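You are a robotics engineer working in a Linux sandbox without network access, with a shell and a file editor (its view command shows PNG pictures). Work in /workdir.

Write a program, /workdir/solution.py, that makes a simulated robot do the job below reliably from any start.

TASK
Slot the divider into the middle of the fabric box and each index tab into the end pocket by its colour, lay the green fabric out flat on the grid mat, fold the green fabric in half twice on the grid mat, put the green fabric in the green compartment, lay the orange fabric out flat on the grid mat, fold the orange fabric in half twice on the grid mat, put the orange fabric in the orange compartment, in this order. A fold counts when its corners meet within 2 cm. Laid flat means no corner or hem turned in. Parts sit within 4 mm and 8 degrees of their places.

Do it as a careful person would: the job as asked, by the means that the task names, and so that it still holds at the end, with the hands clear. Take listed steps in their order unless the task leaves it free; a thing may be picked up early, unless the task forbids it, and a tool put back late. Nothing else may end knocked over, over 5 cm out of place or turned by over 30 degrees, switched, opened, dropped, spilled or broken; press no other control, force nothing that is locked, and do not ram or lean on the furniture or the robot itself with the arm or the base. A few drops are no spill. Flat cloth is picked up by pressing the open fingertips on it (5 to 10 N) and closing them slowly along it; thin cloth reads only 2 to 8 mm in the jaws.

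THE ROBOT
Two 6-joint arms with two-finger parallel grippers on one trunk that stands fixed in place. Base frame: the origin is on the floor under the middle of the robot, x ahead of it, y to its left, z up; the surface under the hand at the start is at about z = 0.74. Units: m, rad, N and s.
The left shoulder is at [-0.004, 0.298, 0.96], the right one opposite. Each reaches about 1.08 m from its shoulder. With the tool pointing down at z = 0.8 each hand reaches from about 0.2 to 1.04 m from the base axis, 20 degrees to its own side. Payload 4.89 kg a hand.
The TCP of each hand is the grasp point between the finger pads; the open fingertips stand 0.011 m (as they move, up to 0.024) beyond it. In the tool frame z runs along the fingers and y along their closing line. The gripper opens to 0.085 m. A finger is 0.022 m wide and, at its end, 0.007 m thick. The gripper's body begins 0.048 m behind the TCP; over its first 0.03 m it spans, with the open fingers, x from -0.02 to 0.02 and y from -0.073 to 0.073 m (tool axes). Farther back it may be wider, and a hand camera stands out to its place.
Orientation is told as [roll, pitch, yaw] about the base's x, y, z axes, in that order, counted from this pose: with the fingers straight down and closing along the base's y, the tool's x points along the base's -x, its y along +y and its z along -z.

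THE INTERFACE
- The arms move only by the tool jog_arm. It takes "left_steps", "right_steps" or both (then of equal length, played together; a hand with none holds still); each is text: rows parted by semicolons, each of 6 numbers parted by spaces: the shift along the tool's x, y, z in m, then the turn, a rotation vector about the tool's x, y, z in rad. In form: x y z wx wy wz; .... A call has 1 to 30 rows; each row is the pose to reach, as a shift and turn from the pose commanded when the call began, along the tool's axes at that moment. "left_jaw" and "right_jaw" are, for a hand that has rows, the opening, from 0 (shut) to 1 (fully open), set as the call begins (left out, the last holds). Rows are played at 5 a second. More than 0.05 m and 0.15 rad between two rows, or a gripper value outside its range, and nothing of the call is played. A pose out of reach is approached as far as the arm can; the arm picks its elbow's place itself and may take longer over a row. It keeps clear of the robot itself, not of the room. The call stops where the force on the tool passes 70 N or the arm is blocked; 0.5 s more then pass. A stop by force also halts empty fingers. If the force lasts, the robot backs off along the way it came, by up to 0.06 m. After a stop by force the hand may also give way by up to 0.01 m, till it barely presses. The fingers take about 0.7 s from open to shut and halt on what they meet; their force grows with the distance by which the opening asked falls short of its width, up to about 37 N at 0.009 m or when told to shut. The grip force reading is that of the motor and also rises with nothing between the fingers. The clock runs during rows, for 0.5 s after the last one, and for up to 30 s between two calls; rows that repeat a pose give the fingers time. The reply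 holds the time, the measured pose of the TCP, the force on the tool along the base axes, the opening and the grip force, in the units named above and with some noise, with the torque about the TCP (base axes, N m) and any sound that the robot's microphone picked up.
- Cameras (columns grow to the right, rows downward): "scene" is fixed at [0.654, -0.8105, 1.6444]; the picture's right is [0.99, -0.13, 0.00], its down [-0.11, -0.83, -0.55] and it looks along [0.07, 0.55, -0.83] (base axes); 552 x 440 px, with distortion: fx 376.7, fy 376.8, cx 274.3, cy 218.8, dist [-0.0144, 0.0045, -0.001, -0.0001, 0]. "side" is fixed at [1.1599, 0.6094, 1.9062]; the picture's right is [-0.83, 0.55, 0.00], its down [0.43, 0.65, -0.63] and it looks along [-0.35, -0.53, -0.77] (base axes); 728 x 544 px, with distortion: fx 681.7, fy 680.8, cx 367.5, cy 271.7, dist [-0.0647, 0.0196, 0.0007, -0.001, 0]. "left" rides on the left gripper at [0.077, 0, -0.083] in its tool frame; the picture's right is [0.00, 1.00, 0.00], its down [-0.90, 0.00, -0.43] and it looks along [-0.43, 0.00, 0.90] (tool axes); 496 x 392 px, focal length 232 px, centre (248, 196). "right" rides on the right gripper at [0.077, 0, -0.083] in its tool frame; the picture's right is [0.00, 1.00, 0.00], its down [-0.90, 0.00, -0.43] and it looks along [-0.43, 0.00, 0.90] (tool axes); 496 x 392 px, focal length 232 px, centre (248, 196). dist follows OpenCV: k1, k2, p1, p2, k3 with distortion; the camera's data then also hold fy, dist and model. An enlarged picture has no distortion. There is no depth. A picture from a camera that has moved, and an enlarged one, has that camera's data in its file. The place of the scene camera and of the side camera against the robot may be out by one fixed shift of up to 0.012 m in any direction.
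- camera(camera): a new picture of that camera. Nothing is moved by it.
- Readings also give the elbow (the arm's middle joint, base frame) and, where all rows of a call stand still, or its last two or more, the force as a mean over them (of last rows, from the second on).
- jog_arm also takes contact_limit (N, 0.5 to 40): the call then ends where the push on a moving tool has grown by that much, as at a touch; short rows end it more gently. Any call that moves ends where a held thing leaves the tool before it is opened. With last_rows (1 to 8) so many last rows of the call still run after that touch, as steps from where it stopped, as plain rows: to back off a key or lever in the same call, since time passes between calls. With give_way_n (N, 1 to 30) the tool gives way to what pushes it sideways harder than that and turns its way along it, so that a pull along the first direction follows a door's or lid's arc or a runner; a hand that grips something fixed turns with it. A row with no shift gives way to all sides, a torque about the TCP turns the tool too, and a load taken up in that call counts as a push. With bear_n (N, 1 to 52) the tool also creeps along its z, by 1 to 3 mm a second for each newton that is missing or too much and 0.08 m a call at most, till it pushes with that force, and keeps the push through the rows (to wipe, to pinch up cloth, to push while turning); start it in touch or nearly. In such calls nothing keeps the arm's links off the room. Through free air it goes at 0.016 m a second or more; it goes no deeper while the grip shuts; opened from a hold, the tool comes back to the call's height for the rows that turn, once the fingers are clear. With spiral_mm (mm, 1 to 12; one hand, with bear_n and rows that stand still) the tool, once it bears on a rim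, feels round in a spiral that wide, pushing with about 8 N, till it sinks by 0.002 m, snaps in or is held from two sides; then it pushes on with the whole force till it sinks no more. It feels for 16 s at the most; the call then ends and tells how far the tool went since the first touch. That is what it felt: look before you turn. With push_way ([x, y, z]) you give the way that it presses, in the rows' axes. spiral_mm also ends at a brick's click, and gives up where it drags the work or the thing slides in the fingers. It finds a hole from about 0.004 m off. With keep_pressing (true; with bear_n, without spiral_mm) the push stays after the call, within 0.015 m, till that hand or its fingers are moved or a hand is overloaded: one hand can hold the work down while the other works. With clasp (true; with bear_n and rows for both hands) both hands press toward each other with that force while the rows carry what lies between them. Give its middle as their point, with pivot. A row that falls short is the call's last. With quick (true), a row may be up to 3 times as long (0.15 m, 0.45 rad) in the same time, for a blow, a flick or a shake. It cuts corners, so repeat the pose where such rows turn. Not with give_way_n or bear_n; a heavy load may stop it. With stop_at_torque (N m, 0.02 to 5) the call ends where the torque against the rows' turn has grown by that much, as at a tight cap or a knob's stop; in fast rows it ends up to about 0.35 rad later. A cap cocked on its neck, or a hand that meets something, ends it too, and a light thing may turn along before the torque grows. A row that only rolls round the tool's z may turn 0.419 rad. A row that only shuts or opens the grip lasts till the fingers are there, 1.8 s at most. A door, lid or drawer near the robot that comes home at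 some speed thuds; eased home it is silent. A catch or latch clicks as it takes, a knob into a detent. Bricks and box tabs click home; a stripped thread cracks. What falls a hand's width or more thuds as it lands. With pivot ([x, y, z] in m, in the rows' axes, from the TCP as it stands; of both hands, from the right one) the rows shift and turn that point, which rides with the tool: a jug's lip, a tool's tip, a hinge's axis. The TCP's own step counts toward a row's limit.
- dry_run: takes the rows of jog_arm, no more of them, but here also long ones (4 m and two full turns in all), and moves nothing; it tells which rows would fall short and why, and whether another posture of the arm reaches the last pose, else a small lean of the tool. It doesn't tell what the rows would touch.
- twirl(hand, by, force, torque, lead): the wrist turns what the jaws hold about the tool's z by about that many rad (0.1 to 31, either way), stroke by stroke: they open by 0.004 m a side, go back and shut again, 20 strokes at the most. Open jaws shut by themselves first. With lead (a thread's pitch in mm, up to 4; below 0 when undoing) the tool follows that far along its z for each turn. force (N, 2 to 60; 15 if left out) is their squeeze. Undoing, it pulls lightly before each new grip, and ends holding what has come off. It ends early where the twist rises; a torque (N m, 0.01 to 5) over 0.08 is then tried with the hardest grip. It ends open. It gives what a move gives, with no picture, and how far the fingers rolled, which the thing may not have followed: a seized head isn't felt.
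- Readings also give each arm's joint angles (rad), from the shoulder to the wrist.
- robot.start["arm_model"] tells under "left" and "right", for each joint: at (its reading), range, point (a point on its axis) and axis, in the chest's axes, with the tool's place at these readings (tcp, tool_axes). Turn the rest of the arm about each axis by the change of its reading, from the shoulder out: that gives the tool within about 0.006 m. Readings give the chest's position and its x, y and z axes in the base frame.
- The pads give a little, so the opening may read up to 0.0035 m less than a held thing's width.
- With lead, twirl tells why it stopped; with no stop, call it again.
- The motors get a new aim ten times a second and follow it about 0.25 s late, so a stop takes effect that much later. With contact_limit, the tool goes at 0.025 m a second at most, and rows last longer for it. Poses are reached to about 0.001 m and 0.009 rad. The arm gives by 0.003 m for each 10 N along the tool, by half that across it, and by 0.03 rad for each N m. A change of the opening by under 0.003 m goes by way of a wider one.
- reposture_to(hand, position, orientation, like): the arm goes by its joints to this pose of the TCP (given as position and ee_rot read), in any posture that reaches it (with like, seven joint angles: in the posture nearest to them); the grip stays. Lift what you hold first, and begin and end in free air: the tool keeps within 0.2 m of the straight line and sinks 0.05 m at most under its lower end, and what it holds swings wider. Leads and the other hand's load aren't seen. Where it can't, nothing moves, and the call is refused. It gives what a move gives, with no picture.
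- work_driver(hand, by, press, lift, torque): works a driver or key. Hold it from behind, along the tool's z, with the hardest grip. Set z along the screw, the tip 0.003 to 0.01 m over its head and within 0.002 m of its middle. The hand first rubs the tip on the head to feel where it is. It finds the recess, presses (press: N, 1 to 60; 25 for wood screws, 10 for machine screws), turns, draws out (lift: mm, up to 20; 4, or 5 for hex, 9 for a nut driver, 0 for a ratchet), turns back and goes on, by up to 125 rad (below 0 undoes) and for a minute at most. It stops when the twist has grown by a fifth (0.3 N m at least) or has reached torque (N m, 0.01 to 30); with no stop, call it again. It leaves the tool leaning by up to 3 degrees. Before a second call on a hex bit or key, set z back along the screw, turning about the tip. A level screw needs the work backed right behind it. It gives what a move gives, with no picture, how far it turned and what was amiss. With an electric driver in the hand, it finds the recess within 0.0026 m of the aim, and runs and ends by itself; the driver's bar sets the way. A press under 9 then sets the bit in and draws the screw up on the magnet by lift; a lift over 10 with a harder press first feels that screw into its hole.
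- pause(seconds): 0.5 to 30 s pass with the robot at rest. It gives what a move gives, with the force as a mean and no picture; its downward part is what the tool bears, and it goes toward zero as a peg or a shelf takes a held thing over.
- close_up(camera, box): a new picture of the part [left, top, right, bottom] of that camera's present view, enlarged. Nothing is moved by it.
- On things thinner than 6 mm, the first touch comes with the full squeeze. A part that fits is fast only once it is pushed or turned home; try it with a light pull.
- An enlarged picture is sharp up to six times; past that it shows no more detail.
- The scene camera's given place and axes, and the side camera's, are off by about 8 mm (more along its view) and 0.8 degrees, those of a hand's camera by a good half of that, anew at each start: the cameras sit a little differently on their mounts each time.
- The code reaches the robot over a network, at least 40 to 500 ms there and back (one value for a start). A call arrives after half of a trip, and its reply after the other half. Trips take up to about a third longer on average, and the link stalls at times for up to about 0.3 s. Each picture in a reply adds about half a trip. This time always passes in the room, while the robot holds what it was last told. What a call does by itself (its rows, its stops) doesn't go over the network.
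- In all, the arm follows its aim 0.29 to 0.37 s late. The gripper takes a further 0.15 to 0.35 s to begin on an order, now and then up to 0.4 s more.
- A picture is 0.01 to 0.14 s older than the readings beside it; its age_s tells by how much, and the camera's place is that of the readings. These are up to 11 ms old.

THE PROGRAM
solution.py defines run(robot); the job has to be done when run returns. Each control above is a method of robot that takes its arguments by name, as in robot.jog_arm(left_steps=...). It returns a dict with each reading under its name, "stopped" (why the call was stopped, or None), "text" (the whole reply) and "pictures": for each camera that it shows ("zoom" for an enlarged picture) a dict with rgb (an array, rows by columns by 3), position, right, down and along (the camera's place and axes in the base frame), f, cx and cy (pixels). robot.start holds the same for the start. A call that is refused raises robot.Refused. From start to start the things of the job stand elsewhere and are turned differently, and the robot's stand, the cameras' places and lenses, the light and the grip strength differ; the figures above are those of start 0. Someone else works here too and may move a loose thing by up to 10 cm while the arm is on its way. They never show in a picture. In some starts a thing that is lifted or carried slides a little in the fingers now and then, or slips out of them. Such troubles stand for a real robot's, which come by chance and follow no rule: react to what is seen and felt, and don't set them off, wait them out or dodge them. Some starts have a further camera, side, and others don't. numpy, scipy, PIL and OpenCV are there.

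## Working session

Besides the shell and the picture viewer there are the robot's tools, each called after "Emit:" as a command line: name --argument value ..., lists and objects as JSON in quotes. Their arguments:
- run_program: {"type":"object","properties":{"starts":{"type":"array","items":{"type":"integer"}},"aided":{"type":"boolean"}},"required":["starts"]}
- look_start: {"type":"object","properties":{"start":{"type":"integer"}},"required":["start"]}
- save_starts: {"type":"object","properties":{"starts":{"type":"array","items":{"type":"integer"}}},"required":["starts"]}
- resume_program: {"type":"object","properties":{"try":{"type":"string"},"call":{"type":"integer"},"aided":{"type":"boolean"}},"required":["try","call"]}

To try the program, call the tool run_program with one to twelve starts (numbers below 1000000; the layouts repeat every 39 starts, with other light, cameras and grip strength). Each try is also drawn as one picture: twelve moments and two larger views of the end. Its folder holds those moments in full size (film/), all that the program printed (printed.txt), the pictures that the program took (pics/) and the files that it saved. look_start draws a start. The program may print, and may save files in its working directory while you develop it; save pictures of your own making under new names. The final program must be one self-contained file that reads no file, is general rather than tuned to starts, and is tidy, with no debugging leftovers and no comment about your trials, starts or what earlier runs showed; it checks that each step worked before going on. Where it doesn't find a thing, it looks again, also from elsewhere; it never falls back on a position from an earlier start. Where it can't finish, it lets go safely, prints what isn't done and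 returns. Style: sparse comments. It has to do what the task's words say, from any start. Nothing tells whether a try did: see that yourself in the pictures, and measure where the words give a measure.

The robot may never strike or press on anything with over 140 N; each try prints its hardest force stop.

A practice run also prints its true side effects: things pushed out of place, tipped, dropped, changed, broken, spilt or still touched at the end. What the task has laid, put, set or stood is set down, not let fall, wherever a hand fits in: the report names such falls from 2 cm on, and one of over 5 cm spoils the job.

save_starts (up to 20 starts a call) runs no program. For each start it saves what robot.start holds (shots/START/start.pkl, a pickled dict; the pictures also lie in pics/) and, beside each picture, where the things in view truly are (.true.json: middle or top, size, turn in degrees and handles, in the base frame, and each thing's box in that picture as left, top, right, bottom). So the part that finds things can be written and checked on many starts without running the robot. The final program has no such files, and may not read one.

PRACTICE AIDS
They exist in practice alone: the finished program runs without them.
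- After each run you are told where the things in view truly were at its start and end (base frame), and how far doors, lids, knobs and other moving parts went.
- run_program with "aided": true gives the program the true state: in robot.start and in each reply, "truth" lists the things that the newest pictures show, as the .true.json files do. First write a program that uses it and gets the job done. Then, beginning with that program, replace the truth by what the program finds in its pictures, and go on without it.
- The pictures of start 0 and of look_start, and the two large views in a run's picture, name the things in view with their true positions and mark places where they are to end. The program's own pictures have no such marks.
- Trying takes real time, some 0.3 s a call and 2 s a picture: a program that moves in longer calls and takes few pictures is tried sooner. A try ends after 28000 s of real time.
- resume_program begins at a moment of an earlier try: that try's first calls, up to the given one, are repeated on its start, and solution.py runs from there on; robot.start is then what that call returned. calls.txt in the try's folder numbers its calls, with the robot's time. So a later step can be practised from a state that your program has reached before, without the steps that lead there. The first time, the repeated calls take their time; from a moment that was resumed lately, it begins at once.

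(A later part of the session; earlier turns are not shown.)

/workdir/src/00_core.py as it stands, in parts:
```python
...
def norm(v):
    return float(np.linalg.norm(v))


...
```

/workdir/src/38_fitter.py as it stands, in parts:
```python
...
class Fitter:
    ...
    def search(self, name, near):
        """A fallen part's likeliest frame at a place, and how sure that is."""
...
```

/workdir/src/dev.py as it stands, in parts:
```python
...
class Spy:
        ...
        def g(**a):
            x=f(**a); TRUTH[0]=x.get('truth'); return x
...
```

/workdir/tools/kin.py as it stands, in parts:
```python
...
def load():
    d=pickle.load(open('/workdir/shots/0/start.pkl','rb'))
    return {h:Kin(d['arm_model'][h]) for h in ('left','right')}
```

```bash
cd /workdir/tools && sed -n '/^def box_shape/,/^BOX/p' ../src/20_solids.py; cat > t_v.py <<'E'
import pickle,sys,numpy as np,cv2
L=pickle.load(open('../runs/%s/log.pkl'%sys.argv[1],'rb'))
ims=[cv2.resize(L[int(i)]['pic']['rgb'],(500,400)) for i in sys.argv[2:]]
for i in sys.argv[2:]:
    r=L[int(i)]['read']; print(i,r['right_position'],r['right_ee_rot'],r['left_position'],r['left_ee_rot'])
while len(ims)%3: ims.append(ims[0]*0)
cv2.imwrite('../view/a.png',np.vstack([np.hstack(ims[k:k+3]) for k in range(0,len(ims),3)])[...,::-1])
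E
python3 t_v.py 027_start4 108 109 110 111 120 121
```

```text
def box_shape():
    blocks = [('wood', (-0.174, -0.09, 0.0), (0.174, 0.09, 0.0055), 0)]
    for k, colour in ((-1, 'green'), (1, 'orange')):
        blocks += [(colour, (0.0102 * k, -0.0827, 0.0), (0.167 * k, 0.0827, 0.0062), 0),
                   ('wood', (0.168 * k, -0.09, 0.0), (0.174 * k, 0.09, 0.05), 0),
                   ('wood', (-0.174, 0.084 * k, 0.0), (0.174, 0.09 * k, 0.05), 0),
                   ('wood', (0.174 * k, -0.03, 0.019), (0.1835 * k, 0.03, 0.043), 0),
                   ('wood', (-0.008, 0.076 * k, 0.0), (0.008, 0.084 * k, 0.048), 0)]
    return Shape(blocks, 0.005)


BOX = box_shape()
108 [0.6079, 0.0876, 0.8569] [-0.017, -0.787, -0.131] [0.5958, 0.224, 0.9954] [0.009, -0.7, -1.338]
109 [0.6079, 0.0876, 0.8569] [-0.017, -0.787, -0.131] [0.5958, 0.224, 0.9954] [0.009, -0.7, -1.338]
110 [0.612, 0.0856, 0.8483] [-0.005, -0.75, -0.14] [0.5959, 0.224, 0.9954] [0.009, -0.7, -1.338]
111 [0.612, 0.0856, 0.8483] [-0.005, -0.75, -0.14] [0.5959, 0.224, 0.9954] [0.009, -0.7, -1.338]
120 [0.6096, 0.0847, 0.8466] [-0.021, -0.787, -0.136] [0.5959, 0.224, 0.9954] [0.009, -0.7, -1.338]
121 [0.6096, 0.0847, 0.8466] [-0.021, -0.787, -0.136] [0.5959, 0.224, 0.9954] [0.009, -0.7, -1.338]
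```

View /workdir/view/a.png

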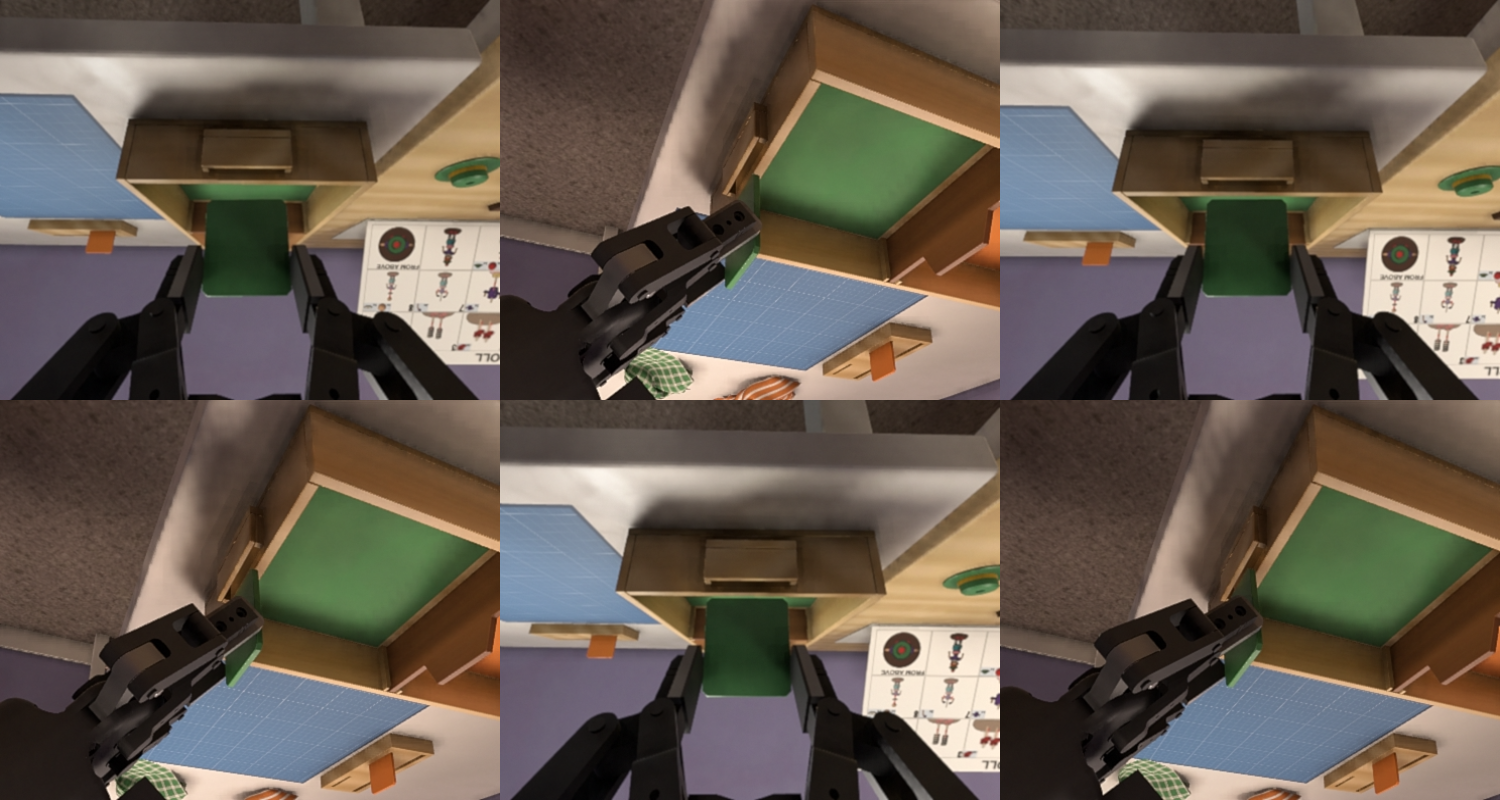

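```bash
cd /workdir && cat > /tmp/loc.py <<'E'
import re,glob,numpy as np,collections
rows=[]
for f in sorted(glob.glob('runs/027_start*/notes.txt')):
    for l in open(f):
        m=re.search(r'located (\w+) \[([^]]*)\] \[([^]]*)\] ([\d.]+) (.*)',l)
        if not m: continue
        p=np.array(m[2].split(),float); e=re.search(r'array\(\[([^]]*)\]',m[5]); e=np.linalg.norm(np.array(e[1].split(','),float)) if e else -1
        ins=abs(p[0])<174 and abs(p[1])<90
        rows.append((m[1]=='brown',ins,float(m[4]),e,f.split('/')[1][4:],m[1],p))
for k in [(1,1),(1,0),(0,1),(0,0)]:
    r=[x for x in rows if (x[0],x[1])==k]
    good=sorted(x[2] for x in r if 0<=x[3]<8); print('divider' if k[0] else 'tab','in' if k[1] else 'out','n',len(r),'good lowest',good[:12])
    for x in sorted(r,key=lambda x:x[2]):
        if not 0<=x[3]<8: print('    ',x[2],round(x[3]),x[4],x[5],x[6])
E
python3 /tmp/loc.py
```

```text
divider in n 11 good lowest [0.82, 1.17, 1.2, 1.24, 1.33, 1.37, 1.42, 1.91]
     0.67 9 start5 brown [ 8.  5. 50.]
     0.75 120 start5 brown [ 89. -85.  49.]
     0.94 114 start4 brown [86. 80. 40.]
divider out n 7 good lowest [1.1, 1.49, 1.64, 1.81, 2.01]
     0.6 614 start5 brown [  86. -610.   30.]
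     0.61 609 start4 brown [  60. -612.   29.]
tab in n 21 good lowest [0.89, 0.93, 0.94, 0.97, 0.98, 1.03, 1.05, 1.1, 1.11, 1.15, 1.21, 1.99]
     0.64 808 start9 green [-34. -50.  10.]
     0.65 790 start9 green [-137.  -53.   27.]
     0.65 820 start9 green [-30. -49.  22.]
     0.65 807 start9 green [-140.  -56.   44.]
     0.67 797 start9 green [-35. -53.  12.]
     0.67 807 start9 green [-139.  -57.   53.]
     0.67 782 start9 green [-136.   -4.    7.]
     0.68 787 start9 green [-139.  -50.   16.]
     0.8 835 start9 green [-26.  57.  12.]
tab out n 95 good lowest [1.06, 1.48, 1.5, 1.59, 1.66, 1.67, 1.7, 1.7, 1.72, 1.74, 1.77, 1.77]
     0.71 907 start9 green [-125. -629.   20.]
     0.89 842 start9 green [-97. 161.   7.]
     1.22 801 start9 green [-156.  122.    8.]
```

```bash
cd /workdir && ls runs/027_start11 runs/025_start*/ | head -30; ls runs | tail -50 | tr '\n' ' '; cat tools/t_two.py | head -30; sed -n '/^class Contents/,$p' src/30_cloth.py
```

```text
runs/025_start112/:
calls.txt
film
film.png
log.pkl
notes.txt
pics
printed.txt
solution.py

runs/025_start113/:
calls.txt
film
film.png
log.pkl
notes.txt
pics
printed.txt
solution.py

runs/025_start114/:
calls.txt
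film
film.png
log.pkl
notes.txt
pics
printed.txt
solution.py

023_start7 023_start9 024_start100 024_start101 024_start102 024_start103 024_start104 024_start105 024_start106 024_start107 024_start108 024_start109 024_start110 024_start111 025_start112 025_start113 025_start114 025_start115 025_start116 025_start117 025_start118 025_start119 025_start120 025_start121 025_start122 025_start123 026_start100 026_start101 026_start102 026_start103 026_start104 026_start105 026_start106 026_start107 026_start108 026_start109 026_start110 026_start111 027_start0 027_start1 027_start10 027_start11 027_start14 027_start2 027_start3 027_start4 027_start5 027_start6 027_start7 027_start9 from lib import *
note=mark=lambda *a,**k:None
class R_:
    def __init__(s,n): s.start=start(n)
def mk(n):
    cell=Cell(R_(n)); F=Frame; cell.mat=F.flat([.725,-.226,.74],np.radians(-9)); cell.box=F.flat([.805,.055,.74],np.radians(-9)); cell.brink=.19
    for k in SEATS: cell.parts[k]=cell.box.holding(F.flat(SEATS[k],np.pi/2))
    return cell
if __name__=='__main__':
  cell=mk(0); f=Fabric(cell,'green'); b=cell.body
  print(b.arms['left'].hand_length, b.arms['left'].points)
  for half in (.047,.04):
    for ang in np.radians([-90,-75,-60,-45,-30,0,30,45,60,75,90]):
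        E=f.on_mat(-.02,0,ang); out=[]
        for tilt in (0,.1,.2,.3,.38,.5):
            best=-1
            for sides in itertools.product((1,-1),repeat=2):
                P={h:E.place([0,v,0]) for h,v in zip(HANDS,(half,-half))}; poses={}
                for sd,h in zip(sides,HANDS):
                    away=-np.sign((P[h]-E.p)@leaning(sd*E.R[:,0])[:,0]); poses[h]=Grip(b.arms[h],P[h],E.R[:,0],sd,tilt*away).start()
                if None not in poses.values() and all(cell.clear(*p) for p in poses.values()): best=max(best,b.room(poses))
            out.append(best)
        print(half,round(np.degrees(ang)),(np.array(out)*1000).round())
class Contents:
    """A fabric in a compartment of its own colour, told from the floor by its pale threads."""

    def __init__(self, view, colour, floor):
        chart = Chart(floor.p + 0.008 * UP, (0.082, 0.086), 0.001, bearing(floor.R[:, 0]))
        red, blue, _ = view.tones()
        dye = chart.draw(view, -red if colour == 'green' else red)
        pale = (np.abs(dye) < 0.2) & (chart.draw(view, np.abs(blue)) < 0.19) & (cv2.morphologyEx(dye, cv2.MORPH_BLACKHAT, disc(5)) > 0.1)
        patches = blobs(morph(np.pad(morph(pale, cv2.MORPH_OPEN, 1), 20), cv2.MORPH_CLOSE, 10)[20:-20, 20:-20], 1500)
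        self.middle, self.sides, self.fill = None, np.zeros(2), 0.0
        if patches:
            mask = ndimage.binary_fill_holes(patches[0])
            self.middle = chart.points[mask].mean(0)
            self.sides = np.sort(cv2.minAreaRect(outline(mask).astype(np.float32))[1]) * chart.step
            self.fill = mask.sum() * chart.step ** 2 / self.sides.prod()

    def is_neat(self):
        return self.sides[0] > 0.1 and self.sides[1] < 0.138 and self.fill > 0.8
```

```bash
cd /workdir && cat src/30_cloth.py | sed -n '1,250p'
```

```text
# ---------------------------------------------------------------- seeing the fabrics

SIDE = 0.245
DEPTH = 0.032
MARGIN = 0.02
EDGE = 0.011
Faults = collections.namedtuple('Faults', 'short long ragged ear curl peak')
SMOOTH = Faults(0.015, 0.018, 0.011, 0.0062, 0.010, 0.012)
FLAT = Faults(0.02, 0.018, 0.012, 0.0076, 0.011, 0.013)


def dyed(view, colour):
    red, blue, bright = view.tones()
    if colour == 'green':
        return (red < -0.13) & (blue < -0.06) & (bright > 12)
    return (red > 0.22) & (blue < -0.08) & (blue > -1.55 * red) & (bright > 12)


def cloth_mask(view, colour, near, allowed=True):
    """The fabric's pixels: its dyed squares or stripes, and the pale threads among them."""
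    mm = view.scale(near) / 1000
    core = morph(dyed(view, colour) & allowed, cv2.MORPH_OPEN, 0.6 * mm)
    fringe = morph(core, cv2.MORPH_DILATE, 5.5 * mm)
    bluish = view.tones()[1] > 0.11
    around = [cv2.GaussianBlur((m & ~fringe).astype(np.float32), (0, 0), 4 * mm) for m in (bluish, ~bluish)]
    mask = morph(core, cv2.MORPH_CLOSE, 6 * mm) | (fringe & (around[0] > 4 * around[1]))
    return morph(mask & ~bluish, cv2.MORPH_CLOSE, 1.2 * mm)


def fit_line(points):
    """A point on the line through most of the points, and its direction in their order."""
    x, y, px, py = cv2.fitLine(points[:, :2].astype(np.float32) * 1000, cv2.DIST_HUBER, 1.0, 0.01, 0.01).ravel()
    along = np.array([x, y, 0.0])
    return np.array([px / 1000, py / 1000, points[0, 2]]), along * np.sign(along @ (points[-1] - points[0]))


def crossing(first, second):
    (p, a), (q, b) = first, second
    return p + a * np.cross(q - p, b)[2] / np.cross(a, b)[2]


class Corner:
    """Where two hems meet, or would meet if the tip were not turned in."""

    def __init__(self, tip, inward, index, missing=0.0, merit=0.0):
        self.tip, self.inward, self.index, self.missing, self.merit = tip, inward, index, missing, merit

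    def side(self, sense):
        """The direction of the hem that leaves the corner in this sense round the outline."""
        return turn(-sense * np.pi / 4 * UP) @ self.inward


Spot = collections.namedtuple('Spot', 'point closing bulk index merit corner')
Flaw = collections.namedtuple('Flaw', 'size foot outward astride rim gap')


class Cloth:
    """A fabric as it lies in one picture: its outline, hems and corners."""

    def __init__(self, view, colour, near, half=0.27, free=None):
        self.chart = chart = Chart(near, (half, half), 0.001)
        mask = chart.draw(view, cloth_mask(view, colour, near)) > 0.5
        patches = blobs(mask if free is None else mask & free(chart.points), 400)
        if not patches:
            raise Trouble('the %s fabric is not in view' % colour)
        self.mask = ndimage.binary_fill_holes(patches[0])
        self.area = self.mask.sum() * chart.step ** 2
        self.middle = chart.points[self.mask].mean(0)
        edge = outline(self.mask)[::-1]
        run = np.r_[0, np.cumsum(np.linalg.norm(np.diff(edge, axis=0), axis=1))]
        edge = np.column_stack([np.interp(np.arange(run[-1]), run, c) for c in edge.T])
        self.edge = chart.place(ndimage.gaussian_filter1d(edge, 1.0, axis=0, mode='wrap'))
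        self.seen = view.inside(view.project(self.edge), 3) & (np.abs(self.edge - near).max(1) < half - 0.004)
        self.read_weave(view)
        self.corners = self.find_corners()

    def read_weave(self, view):
        """Marks the stretches of the outline that run with the pattern, as hems do and most folds do not."""
        ink = self.chart.draw(view, np.log(view.rgb[..., 2] + 4.0))
        self.ink = ink = cv2.GaussianBlur(ink, (0, 0), 1.0) - cv2.GaussianBlur(ink, (0, 0), 6.0)
        slope = (cv2.Sobel(ink, -1, 1, 0) + 1j * cv2.Sobel(ink, -1, 0, 1)) * morph(self.mask, cv2.MORPH_ERODE, 3)
        weave = np.abs(slope) ** 2 * np.exp(4j * np.angle(slope))
        cells = self.chart.cell(self.edge)
        local = sum(k * sample(cv2.GaussianBlur(part, (0, 0), 6), cells) for k, part in ((1, weave.real), (1j, weave.imag)))
        along = np.roll(self.edge, -7, 0) - np.roll(self.edge, 7, 0)
        slant = np.abs(wrap(np.arctan2(along[:, 1], along[:, 0]) - np.angle(local) / 4, np.pi / 2))
        self.hem = (slant < 0.25) & self.seen
        self.grain = np.angle(weave.sum()) / 4

    def evenness(self, tip, first, second):
        """How much of the pattern inside a corner is explained by threads along its two hems."""
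        steps = np.arange(0.0, 0.032, 0.001)
        patch = sample(self.ink, self.chart.cell(tip + steps[:, None, None] * first + steps[:, None] * second))
        return float((patch.mean(0).var() + patch.mean(1).var()) / (patch.var() + 1e-6))

    def stretch(self, first, last):
        return np.arange(first, last) % len(self.edge)

    def find_corners(self):
        along = np.roll(self.edge, -8, 0) - np.roll(self.edge, 8, 0)
        before, after = np.roll(along, 22, 0), np.roll(along, -22, 0)
        self.bend = bend = np.arctan2(np.cross(before, after)[:, 2], (before * after).sum(1))
        found = []
        for i in np.flatnonzero((bend > 0.7) & self.seen)[::3]:
            for gap, length in ((4, 24), (6, 44), (16, 40), (28, 40)):
                sides = self.stretch(i - gap - length, i - gap), self.stretch(i + gap, i + gap + length)
                hem = min(self.hem[side].mean() for side in sides)
                if hem < 0.6:
                    continue
                lines = [fit_line(self.edge[side]) for side in sides]
                if np.cross(lines[0][1], lines[1][1])[2] < 0.92:
                    continue
                tip, inward = crossing(*lines), unit(lines[1][1] - lines[0][1])
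                ragged = max(np.abs(np.cross(self.edge[side] - p, a)[:, 2]).mean() for side, (p, a) in zip(sides, lines))
                missing = max(((self.edge[self.stretch(i - gap, i + gap)] - tip) @ inward).min(), 0.0)
                even = self.evenness(tip + inward * (0.01 + missing), -lines[0][1], lines[1][1])
                merit = hem * np.sqrt(even) * min(1.0, 0.6 + length / 100) - 150 * ragged - 10 * missing
                found.append(Corner(tip, inward, i, missing, merit))
        corners = []
        for corner in sorted(found, key=lambda c: -c.merit):
            if corner.merit > 0.1 and all(norm(corner.tip - c.tip) > 0.04 for c in corners):
                corners.append(corner)
        return corners

    def spot(self, index):
        """A point of the outline, with the directions along it and into the cloth."""
        point, along = fit_line(self.edge[self.stretch(index - 14, index + 15)])
        return point, along, np.cross(UP, along)

    def add_relief(self, views, mat):
        """Measures how high the fabric stands over the mat."""
        low, high = self.edge.min(0), self.edge.max(0)
        self.map = Chart(at_height((low + high) / 2, mat.p[2]), (high - low)[:2] / 2 + 0.03, 0.0012)
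        height, cost = relief(views, self.map, np.arange(-0.006, 0.0301, 0.0012))
        cloth = sample(morph(self.mask, cv2.MORPH_DILATE, 12), self.chart.cell(self.map.points), 0)
        bare = ~cloth & (np.abs(mat.local(self.map.points)[..., :2]) < MAT / 2 - 0.008).all(-1) & (np.abs(height) < 0.004)
        terms = (self.map.points - self.middle) * [1, 1, 0] + UP
        if bare.sum() > 2000:
            known = terms[bare][::20]
            plane = least_squares(lambda x: np.r_[known @ x - height[bare][::20], 0.3 * x[:2]], np.zeros(3), loss='cauchy', f_scale=0.0004).x
            height -= terms @ plane
        self.height = np.where(cost < 0.3, height, 0.03)

    def under(self, point, closing):
        """The share of the fingertips that would be on the cloth at a pinch, and how high the cloth is there."""
        patch = point + np.linspace(-0.024, 0.024, 13)[:, None, None] * closing + np.linspace(-0.012, 0.012, 7)[:, None] * np.cross(UP, closing)
        on = sample(self.mask, self.chart.cell(patch), 0)
        heights = sample(self.height, self.map.cell(patch))[on]
        return min(on[:2].mean(), on[-2:].mean()), np.median(heights) if on.any() else 0.0

    def spots(self):
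        """Places to pinch; the best take a single layer at a true corner, the next best at a hem or a pointed tip."""
        found = []
        for corner, sense in itertools.product(self.corners, (1, -1)):
            point = corner.tip + corner.side(sense) * (MARGIN + 1.4 * corner.missing) + corner.side(-sense) * DEPTH
            found.append((0.7, Spot(point, corner.side(-sense), corner.inward, corner.index, 0.5 + 0.5 * corner.merit, True)))
        sharpness = np.linalg.norm(np.roll(self.edge, 35, 0) + np.roll(self.edge, -35, 0) - 2 * self.edge, axis=1) / 0.07
        for i in np.flatnonzero((sharpness > 0.72) & (sharpness == ndimage.maximum_filter1d(sharpness, 60, mode='wrap')) & self.seen):
            inward = unit(self.edge[self.stretch(i - 35, i + 36)].mean(0) - self.edge[i])
            if sample(self.mask, self.chart.cell(self.edge[i] + 0.02 * inward[None]), 0)[0]:
                found.append((0.2, Spot(self.edge[i] + 0.028 * inward, inward, inward, i, 0.7, True)))
                found.append((0.0, Spot(self.edge[i] + 0.018 * inward, np.cross(UP, inward), inward, i, 0.65, True)))
        for i in range(0, len(self.edge), 12):
            point, along, inward = self.spot(i)
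            near = self.stretch(i - 20, i + 21)
            straight = np.abs((self.edge[near] - point) @ inward).max() < 0.004
            merit = 0.25 + 0.35 * self.hem[near].mean() * straight
            if self.seen[near].all():
                found.append((0.7, Spot(point + DEPTH * inward, inward, inward, i, merit, False)))
                if straight:
                    found.append((0.7, Spot(point + EDGE * inward, along, inward, i, merit - 0.1, False)))
        spots = []
        for least, spot in found:
            cover, height = self.under(spot.point, spot.closing)
            if cover >= least:
                spots.append(spot._replace(merit=spot.merit * np.interp(height, [0.003, 0.005, 0.009, 0.02], [1, 0.85, 0.55, 0.25])))
        return spots

    def share_hem(self, first, second):
        """Whether one straight hem runs between two spots."""
        count = len(self.edge)
        start, end = min((first.index, second.index), (second.index, first.index), key=lambda ends: (ends[1] - ends[0]) % count)
        length = (end - start) % count
        return 60 < length < 1100 * norm(self.edge[end] - self.edge[start]) and self.hem[self.stretch(start, start + length)].mean() > 0.55

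    def quad(self):
        """The corners of the four straight sides that fit the outline, and how far it strays from them."""
        points = cv2.boxPoints(cv2.minAreaRect(self.edge[:, :2].astype(np.float32)))
        points = np.column_stack([points, np.full(4, self.edge[0, 2])])
        lines = []
        for a, b in zip(points, np.roll(points, -1, 0)):
            off = np.abs(np.cross(self.edge - a, unit(b - a))[:, 2])
            share = (self.edge - a) @ (b - a) / norm(b - a) ** 2
            side = self.edge[(off < 0.035) & (np.abs(share - 0.5) < 0.4)]
            lines.append(fit_line(side if len(side) > 20 else np.array([a, b])))
        points = np.array([crossing(a, b) for a, b in zip(lines, lines[1:] + lines[:1])])
        stray = np.min([np.abs(np.cross(self.edge - p, along)[:, 2]) for p, along in lines], axis=0).max()
        return points, max(stray, np.linalg.norm(self.edge[:, None] - points, axis=2).min(0).max() - 0.003)

    def peak(self):
        """How high the cloth stands at the most, specks aside."""
        inside = sample(morph(self.mask, cv2.MORPH_ERODE, 4), self.chart.cell(self.map.points), 0)
        return np.percentile(self.height[inside], 99.5)

    def tip(self, corner):
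        """How much of a corner is missing, going by the hems next to it, and how high it stands."""
        gaps = np.linalg.norm(self.edge - corner, axis=1)
        i = int(gaps.argmin())
        lines = [fit_line(self.edge[self.stretch(i + a, i + b)]) for a, b in ((-55, -16), (16, 55))]
        ear = np.linalg.norm(self.edge[self.stretch(i - 16, i + 17)] - crossing(*lines), axis=1).min()
        inside = sample(morph(self.mask, cv2.MORPH_ERODE, 2), self.chart.cell(self.map.points), 0)
        heights = self.height[inside & (np.linalg.norm(self.map.points - self.edge[i], axis=2) < 0.025)]
        return np.clip(ear, gaps[i] - 0.008, gaps[i] + 0.009), np.percentile(heights, 90) if len(heights) else 0.0

    def flaws(self):
        """Ridges and turned-in places near the rim, worst first, each with its inner foot and the way out."""
        corners, found = self.quad()[0], []
        depths, middle = np.arange(0.0, 0.13, 0.002), corners.mean(0)
        for a, b in zip(corners, np.roll(corners, -1, 0)):
            along, out = unit(b - a), np.cross(unit(b - a), UP)
            stations = [(a + along * s, out * np.sign(out @ (a - middle))) for s in np.linspace(0.02, norm(b - a) - 0.02, 7)]
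            for k, (point, outward) in enumerate([(a, unit(a - middle))] + stations):
                strip = point - depths[:, None, None] * outward + np.linspace(-0.008, 0.008, 5)[:, None] * np.cross(UP, outward)
                on = sample(self.mask, self.chart.cell(strip), 0)
                heights = (sample(self.height, self.map.cell(strip)) * on).mean(1)
                gap = int(on[:, 2].argmax())
                top = int(heights[:38].argmax())
                first = min(max(top + 4, 2 * gap + 2), 45)
                rough = np.array([heights[i:i + 8].max() for i in range(first, 52)])
                foot = first + int((np.maximum(rough, 0.004) + 0.0001 * np.arange(len(rough))).argmin())
                size = (heights[top] - 1.5 * max(rough[foot - first] - 0.003, 0)) * (1.0 if k in (1, 7) else 0.8)
                missing = depths[gap] if k else self.tip(a)[0]
                size += (0.7 if k else 2.0) * max(missing - 0.004, 0)
                rims = [i for i in range(gap + 1, top - 5) if heights[i:i + 4].max() < 0.0045 and on[i:i + 4].all() and foot - i < 28 and heights[top] > 0.006]
                if on[foot:foot + 8].all():
                    found.append(Flaw(size, point - depths[foot] * outward, outward, depths[foot - rims[-1] - 4] if rims else 0.0, point, missing))
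        return sorted(found, key=lambda flaw: -flaw.size)

    def is_square(self):
        short, long, stray = self.misfit(SIDE, SIDE)
        return self.area > 0.046 and short < 0.065 and long < 0.03 and stray < 0.05

    def misfit(self, length, width):
        """How much the shortest side lacks and the longest has in excess, against a rectangle, and how ragged they are."""
        points, stray = self.quad()
        sides = np.linalg.norm(points - np.roll(points, 1, 0), axis=1)
        excess = sides - np.tile([length, width] if sides[::2].sum() > sides[1::2].sum() else [width, length], 2)
        return -excess.min(), excess.max(), stray
```

```bash
cd /workdir && cat runs/027_start11/printed.txt | head -10; cd tools; python3 - <<'E'
import pickle,numpy as np
L=pickle.load(open('../runs/027_start11/log.pkl','rb'))
for i in range(31,43):
    d={t['name']:t for t in L[i]['truth'] or []}; g=d.get('green index tab'); print(i,L[i]['tag'],L[i]['read']['time'],g and (g['centre'],g['yaw']))
E
sed -n '118,130p' ../runs/027_start11/calls.txt | cut -c1-200
```

```text
31 look_round 224.6 ([0.727, -0.188, 0.742], -73.0)
32 look_round 226.9 ([0.727, -0.188, 0.742], -73.0)
33 look_round 229.3 ([0.727, -0.188, 0.742], -73.0)
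34 overview 267.6 ([0.703, -0.279, 0.742], -76.0)
35 overview 270.6 ([0.703, -0.279, 0.742], -76.0)
36 look_round 275.0 ([0.703, -0.279, 0.742], -76.0)
37 look_round 277.2 ([0.703, -0.279, 0.742], -76.0)
38 look_round 280.0 ([0.703, -0.279, 0.742], -76.0)
39 look_round 293.3 ([0.703, -0.279, 0.742], -76.0)
40 look_round 295.5 ([0.703, -0.279, 0.742], -76.0)
41 look_round 297.5 ([0.703, -0.279, 0.742], -76.0)
42 last_look 313.8 ([0.703, -0.279, 0.742], -76.0)
118 229.4 s close_up
119 247.6 s jog_arm
120 248.9 s jog_arm
121 251.1 s jog_arm
122 252.1 s jog_arm
123 253.1 s jog_arm
124 254.1 s jog_arm
125 255.7 s jog_arm
126 258.2 s jog_arm
127 260.8 s jog_arm
128 262.4 s jog_arm
129 267.6 s jog_arm
130 267.8 s camera
```

```bash
cd /workdir && cat src/10_vision.py; sed -n '250,268p' src/30_cloth.py
```

```text
# ---------------------------------------------------------------- pictures

class View:
    """A picture with its camera's place; R's columns are the picture's right, down and along."""

    def __init__(self, picture, white=None):
        self.rgb = picture['rgb']
        self.p = np.array(picture['position'], float)
        self.R = Rotation.from_matrix(np.column_stack([picture[k] for k in ('right', 'down', 'along')])).as_matrix()
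        self.f = np.array([picture['f'], picture.get('fy') or picture['f']], float)
        self.centre = np.array([picture['cx'], picture['cy']], float) - 0.5
        self.dist = np.zeros(5) if picture.get('dist') is None else np.array(picture['dist'], float)
        self.size = np.array(self.rgb.shape[1::-1])
        self.white = np.ones(3) if white is None else white
        self.known = {}

    def move_to(self, frame):
        self.p, self.R = frame.p, frame.R

    def project(self, points):
        d = (np.asarray(points, float) - self.p) @ self.R
        xy = d[..., :2] / np.maximum(d[..., 2:], 1e-3)
        if self.dist.any():
            r2 = np.minimum((xy ** 2).sum(-1, keepdims=True), 1.5)
            xy = xy * (1 + self.dist[0] * r2 + self.dist[1] * r2 ** 2)
        return xy * self.f + self.centre

    def rays(self, pixels):
        xy = (np.asarray(pixels, float) - self.centre) / self.f
        r2 = (xy ** 2).sum(-1, keepdims=True)
        xy = xy / (1 + self.dist[0] * r2 + self.dist[1] * r2 ** 2)
        d = np.concatenate([xy, np.ones_like(r2)], -1) @ self.R.T
        return d / np.linalg.norm(d, axis=-1, keepdims=True)

    def on_plane(self, pixels, z):
        d = self.rays(pixels)
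        return self.p + d * (z - self.p[2]) / np.minimum(d[..., 2:], -1e-3)

    def inside(self, pixels, margin=0):
        return ((pixels >= margin) & (pixels <= self.size - 1 - margin)).all(-1)

    def scale(self, point):
        """Pixels per metre at a point."""
        return self.f[0] / max((point - self.p) @ self.R[:, 2], 0.02)

    def tones(self, blur=0.8):
        """Log ratios red/green and blue/green after white balance, and the brightness."""
        rgb = cv2.GaussianBlur(self.rgb.astype(np.float32), (0, 0), blur) / self.white.astype(np.float32)
        log = np.log(rgb + 4)
        return log[..., 0] - log[..., 1], log[..., 2] - log[..., 1], rgb.mean(-1)


def sample(image, pixels, order=1):
    return ndimage.map_coordinates(image, [pixels[..., 1], pixels[..., 0]], order=order, mode='nearest')


def disc(radius):
    return cv2.getStructuringElement(cv2.MORPH_ELLIPSE, (2 * max(int(round(radius)), 1) + 1,) * 2)


def morph(mask, operation, radius):
    return cv2.morphologyEx(mask.astype(np.uint8), operation, disc(radius)) > 0


def blobs(mask, least=1):
    """The connected patches of a mask, largest first."""
    n, labels, stats, _ = cv2.connectedComponentsWithStats(mask.astype(np.uint8))
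    order = 1 + np.argsort(-stats[1:, cv2.CC_STAT_AREA])
    return [labels == i for i in order[:12] if stats[i, cv2.CC_STAT_AREA] >= least]


def outline(mask):
    contours = cv2.findContours(mask.astype(np.uint8), cv2.RETR_EXTERNAL, cv2.CHAIN_APPROX_NONE)[0]
    return max(contours, key=len)[:, 0].astype(float)


class Chart:
    """A level map of part of the table, with its first axis along the columns."""

    def __init__(self, centre, half, step, angle=0.0):
        self.step, self.axes = step, np.array([heading(angle), heading(angle + np.pi / 2)])
        self.origin = centre - np.asarray(half) @ self.axes
        columns, rows = (int(2 * h / step) + 1 for h in half)
        self.points = self.place(np.stack(np.meshgrid(np.arange(columns), np.arange(rows)), -1))

    def place(self, cells):
        return self.origin + np.asarray(cells, float) * self.step @ self.axes

    def cell(self, points):
        return (points - self.origin) @ self.axes.T / self.step

    def draw(self, view, image):
        """The image as it lies on the map; zero where the view does not reach."""
        pixels = view.project(self.points).astype(np.float32)
        return cv2.remap(image.astype(np.float32), pixels, None, cv2.INTER_LINEAR)


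def relief(views, chart, heights):
    """The height over each cell of a chart at which the views agree best, and how much they still differ there."""
    size = chart.points.shape[1::-1]
    cells = np.float32([[0, 0], [size[0], 0], size, [0, size[1]]])
    inks, costs = [], []
    for view in views:
        mm = view.scale(chart.points.mean((0, 1))) / 1000
        ink = np.log(view.rgb[..., ::2].astype(np.float32) + 8)
        ink = cv2.GaussianBlur(ink, (0, 0), 0.7 * mm) - cv2.GaussianBlur(ink, (0, 0), 3 * mm)
        inks.append(ink / np.sqrt(cv2.GaussianBlur((ink ** 2).sum(-1), (0, 0), 4 * mm) + 0.0004)[..., None])
    for z in heights:
        maps = [cv2.getPerspectiveTransform(cells, np.float32(view.project(chart.place(cells) + z * UP))) for view in views]
        laid = [cv2.warpPerspective(ink, M, size, flags=cv2.INTER_LINEAR | cv2.WARP_INVERSE_MAP) for ink, M in zip(inks, maps)]
        spread = sum((a - b) ** 2 for a, b in itertools.combinations(laid, 2)) / len(laid) ** 2
        costs.append(cv2.GaussianBlur(spread[..., 0] + spread[..., 1], (0, 0), 0.0035 / chart.step))
    costs = np.array(costs)
    best = np.clip((costs + np.float32(np.abs(heights))[:, None, None]).argmin(0), 1, len(heights) - 2)
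    below, cost, above = (np.take_along_axis(costs, best[None] + k, 0)[0] for k in (-1, 0, 1))
    shift = np.clip(0.5 * (below - above) / np.maximum(below - 2 * cost + above, 1e-6), -1, 1)
    return heights[best] + shift * (heights[1] - heights[0]), cost


def find_edges(view, image, points, tangents, reach, signs=None):
    """Searches across projected edges for the steepest step; gives pixels, normals and steepness.

    With signs, the image's first layer has to rise in their direction, and any others sharpen the search."""
    pixels = view.project(points)
    along = view.project(points + 1e-4 * tangents) - pixels
    along /= np.maximum(np.linalg.norm(along, axis=1, keepdims=True), 1e-9)
    normals = along[:, ::-1] * [1, -1]
    if signs is not None:
        normals *= np.sign(((view.project(points + 1e-4 * signs) - pixels) * normals).sum(1, keepdims=True) + 1e-12)
    offsets = np.arange(-np.ceil(reach) - 2, np.ceil(reach) + 2.1, 0.5)
    lines = pixels[:, None] + offsets[:, None] * normals[:, None]
    layers = image.reshape(image.shape[:2] + (-1,)).transpose(2, 0, 1)
    profile = np.array([sum(sample(layer, lines + k * along[:, None]) for k in (-2, 0, 2)) / 3 for layer in layers])
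    slope = ndimage.gaussian_filter1d(profile, 2.0, axis=2, order=1, mode='nearest') * 2
    if signs is None or len(layers) == 1:
        slope = np.linalg.norm(slope, axis=0) if signs is None else slope[0]
    else:
        slope = ndimage.gaussian_filter1d(slope[0], 3.0, mode='nearest') * np.sqrt(np.linalg.norm(slope[1:], axis=0))
    best = 3 + (slope * (1 - 0.3 * (offsets / offsets[-1]) ** 2))[:, 3:-3].argmax(1)
    before, peak, after = (slope[np.arange(len(best)), best + k] for k in (-1, 0, 1))
    shift = np.clip(0.5 * (before - after) / np.minimum(before - 2 * peak + after, -1e-9), -1, 1)
    found = pixels + (offsets[best] + 0.5 * shift)[:, None] * normals
    usable = view.inside(lines[:, 0], 2) & view.inside(lines[:, -1], 2) & (np.abs(shift) < 1)
    return found, normals, np.where(usable, peak, 0.0)


def rectangle(half_u, half_v, spacing):
    """Points round a rectangle, with the directions along and out of its sides."""
    points, tangents, normals = [], [], []
    for out, reach, span in (([1, 0, 0], half_u, half_v), ([0, 1, 0], half_v, half_u)):
        for out in (np.array(out, float), -np.array(out, float)):
            along = np.cross(UP, out)
            for s in np.arange(-span + spacing, span - spacing / 2, spacing):
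                points.append(out * reach + along * s)
                tangents.append(along)
                normals.append(out)
    return np.array(points), np.array(tangents), np.array(normals)


class Frame:
    """Where a thing is and how it is turned."""

    def __init__(self, p, R):
        self.p, self.R = np.array(p, float), np.array(R, float)

    @classmethod
    def flat(cls, p, angle):
        return cls(p, turn(angle * UP))

    def place(self, local):
        return self.p + np.asarray(local, float) @ self.R.T

    def local(self, points):
        return (np.asarray(points, float) - self.p) @ self.R

    def nudged(self, change):
        """Shifted and turned along its own axes."""
        return Frame(self.place(change[:3]), self.R @ turn(change[3:]))

    def holding(self, inner):
        return Frame(self.place(inner.p), self.R @ inner.R)

    def relative(self, other):
        return Frame(self.local(other.p), self.R.T @ other.R)

    def inverse(self):
        return Frame(-self.p @ self.R, self.R.T)

    @property
    def pose(self):
        return self.p, self.R


# ---------------------------------------------------------------- cameras and the mat

MAT = np.array([0.32, 0.35])
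TABLE_GUESS = 0.74
WHITE = 150


def mat_blue(view):
    red, blue, bright = view.tones()
    return (blue - red > 0.25) & (blue > 0.08) & (bright > 35)


def spot_mat(views):
    """The grid mat's rough place, from the view that shows most of it."""
    chart = Chart(np.array([0.8, 0.0, TABLE_GUESS]), (0.55, 1.0), 0.004)
    best = (0.6, None)
    for view in views:
        for blob in blobs(morph(chart.draw(view, mat_blue(view)) > 0.5, cv2.MORPH_OPEN, 2), 2000):
            corners = chart.place(cv2.boxPoints(cv2.minAreaRect(outline(blob).astype(np.float32))))
            sides = sorted([corners[1] - corners[0], corners[2] - corners[1]], key=norm)
            misfit = np.abs([norm(s) for s in sides] / MAT - 1).max()
            score = min(blob.sum() * chart.step ** 2 / MAT.prod(), 1) - 5 * misfit
            if score > best[0]:
                best = (score, Frame.flat(corners.mean(0), wrap(bearing(sides[0]), np.pi)))
    return best[1]


def table_white(view, mat):
    """A camera's colour cast and exposure, from the bare table just outside the mat."""
    pixels = view.project(mat.place(rectangle(*(MAT / 2 + 0.015), 0.005)[0]))
    pixels = pixels[view.inside(pixels, 2)].astype(int)
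    rgb = cv2.blur(view.rgb, (3, 3))[pixels[:, 1], pixels[:, 0]] + 1.0
    tone = np.log(rgb / rgb[:, 1:2])
    pale = (np.abs(tone - [0.07, 0, -0.03]).max(1) < 0.25) & (rgb[:, 1] > 45) & (rgb.max(1) < 252)
    return np.exp(np.median(tone[pale], axis=0)) * np.median(rgb[pale, 1]) / WHITE if pale.sum() > 10 else None


def calibrate(views, mat):
    """Fits the mat's place and a hand camera's seat to the mat's edges in several of its views."""
    points, tangents, normals = rectangle(*(MAT / 2), 0.008)
    given = [Frame(view.p, view.R) for view in views]
    spread = np.r_[0.05, 0.05, 0.2, [0.006] * 3, [0.012] * 3]

    def seat(x):
        for view, frame in zip(views, given):
            view.move_to(frame.nudged(x[3:]))
        return mat.nudged(np.r_[x[:2], 0, 0, 0, x[2]])

    def misses(x):
        placed = seat(x).place(points)
        return np.concatenate([((view.project(placed[keep]) - found) * across).sum(1) for view, (keep, found, across) in zip(views, edges)])

    x = np.zeros(len(spread))
    tones = [(view.tones(), np.sqrt(view.rgb[..., 0].astype(np.float32))) for view in views]
    for reach in (24, 12, 6, 3, 2):
        now, edges = seat(x), []
        for view, ((red, blue, _), image) in zip(views, tones):
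            found, across, steep = find_edges(view, image, now.place(points), tangents @ now.R.T, reach, normals @ now.R.T)
            inner, outer = found - 6 * across, found + 5 * across
            keep = (steep > 0.1) & (sample(blue - red, inner) > 0.2) & (np.abs(sample(blue - red, outer)) < 0.15)
            edges.append((keep, found[keep], across[keep]))
        x = least_squares(lambda x: np.r_[misses(x), 0.7 * x / spread], x, x_scale=spread, loss='soft_l1', f_scale=reach / 5, max_nfev=12).x
    if len(misses(x)) < 150 or np.median(np.abs(misses(x))) > 0.8:
        raise Trouble('the views of the mat do not agree')
    return seat(x), x[3:]


def table_edge(views, mat):
    """How far the table's near edge is from the middle of the mat; None if it is not close to the mat."""
    points = mat.place([[-MAT[0] / 2 - 0.055, v, 0] for v in np.linspace(-0.15, 0.15, 31)])
    along, inward, gaps = np.tile(mat.R[:, 1], (31, 1)), np.tile(mat.R[:, 0], (31, 1)), []
    for view in views:
        found, _, steep = find_edges(view, np.sqrt(view.tones()[2]), points, along, 0.045 * view.scale(points[15]), inward)
        gaps.extend(-mat.local(view.on_plane(found[steep > 0.15], mat.p[2]))[:, 0])
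    agreeing = max(([gap for gap in gaps if abs(gap - some) < 0.003] for some in gaps), key=len, default=[])
    return float(np.median(agreeing)) if len(agreeing) > 15 else None


class Eyes:
    """Takes pictures and corrects them for colour cast and for the hand cameras' seats."""

    def __init__(self, body):
        self.body = body
        self.first = {name: View(picture) for name, picture in body.now['pictures'].items()}
        self.fixed = [name for name in self.first if name not in HANDS]
        self.white = {}
        self.seats = {hand: np.zeros(6) for hand in HANDS}
        self.mounts = {hand: Frame(*body.pose(hand)).relative(self.first[hand]) for hand in HANDS}

    def look(self, camera, points=None, margin=0.02):
        """A new picture, enlarged to what lies round the given points."""
        view, box = copy.copy(self.first[camera]), None
        if camera in HANDS:
            view.move_to(Frame(*self.body.pose(camera)).holding(self.mounts[camera]).nudged(self.seats[camera]))
        if points is not None:
            pixels, pad = view.project(points), margin * view.scale(np.mean(points, axis=0))
            low, high = pixels.min(0) - pad, pixels.max(0) + pad
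            size = np.minimum(np.maximum(high - low, view.size / 6), view.size)
            corner = np.clip((low + high - size) / 2, 0, view.size - size)
            box = [int(v) for v in np.r_[corner, corner + size]] if (size < 0.9 * view.size).all() else None
        robot = self.body.robot
        reply = robot.camera(camera=camera) if box is None else robot.close_up(camera=camera, box=box)
        view = View(next(iter(reply['pictures'].values())), self.white.get(camera))
        if camera in HANDS:
            view.move_to(Frame(view.p, view.R).nudged(self.seats[camera]))
        return view

    def aimed(self, hand, target, direction, distance, closing):
        """The tool's pose at which its camera sees a target from a distance, clear of the fingers."""
        R = tool_frame(direction, closing) @ turn([0.0, 0.2, 0.0])
        return target - unit(direction) * distance - R @ self.mounts[hand].p, R
        return -excess.min(), excess.max(), stray

    def faults(self):
        return Faults(*self.misfit(SIDE, SIDE), *np.max([self.tip(corner) for corner in self.quad()[0]], axis=0), self.peak())

    def roughness(self, limits=SMOOTH):
        """By how much the outline and the relief exceed those of a flat square."""
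        return np.maximum(np.subtract(self.faults(), limits), 0).sum()

    def is_flat(self, limits):
        return self.seen.all() and self.is_square() and self.roughness(limits) == 0

    def is_folded(self, length, width):
        short, long, stray = self.misfit(length, width)
        return self.seen.all() and short < 0.018 and long < 0.016 and stray < 0.016


class Contents:
    """A fabric in a compartment of its own colour, told from the floor by its pale threads."""
```

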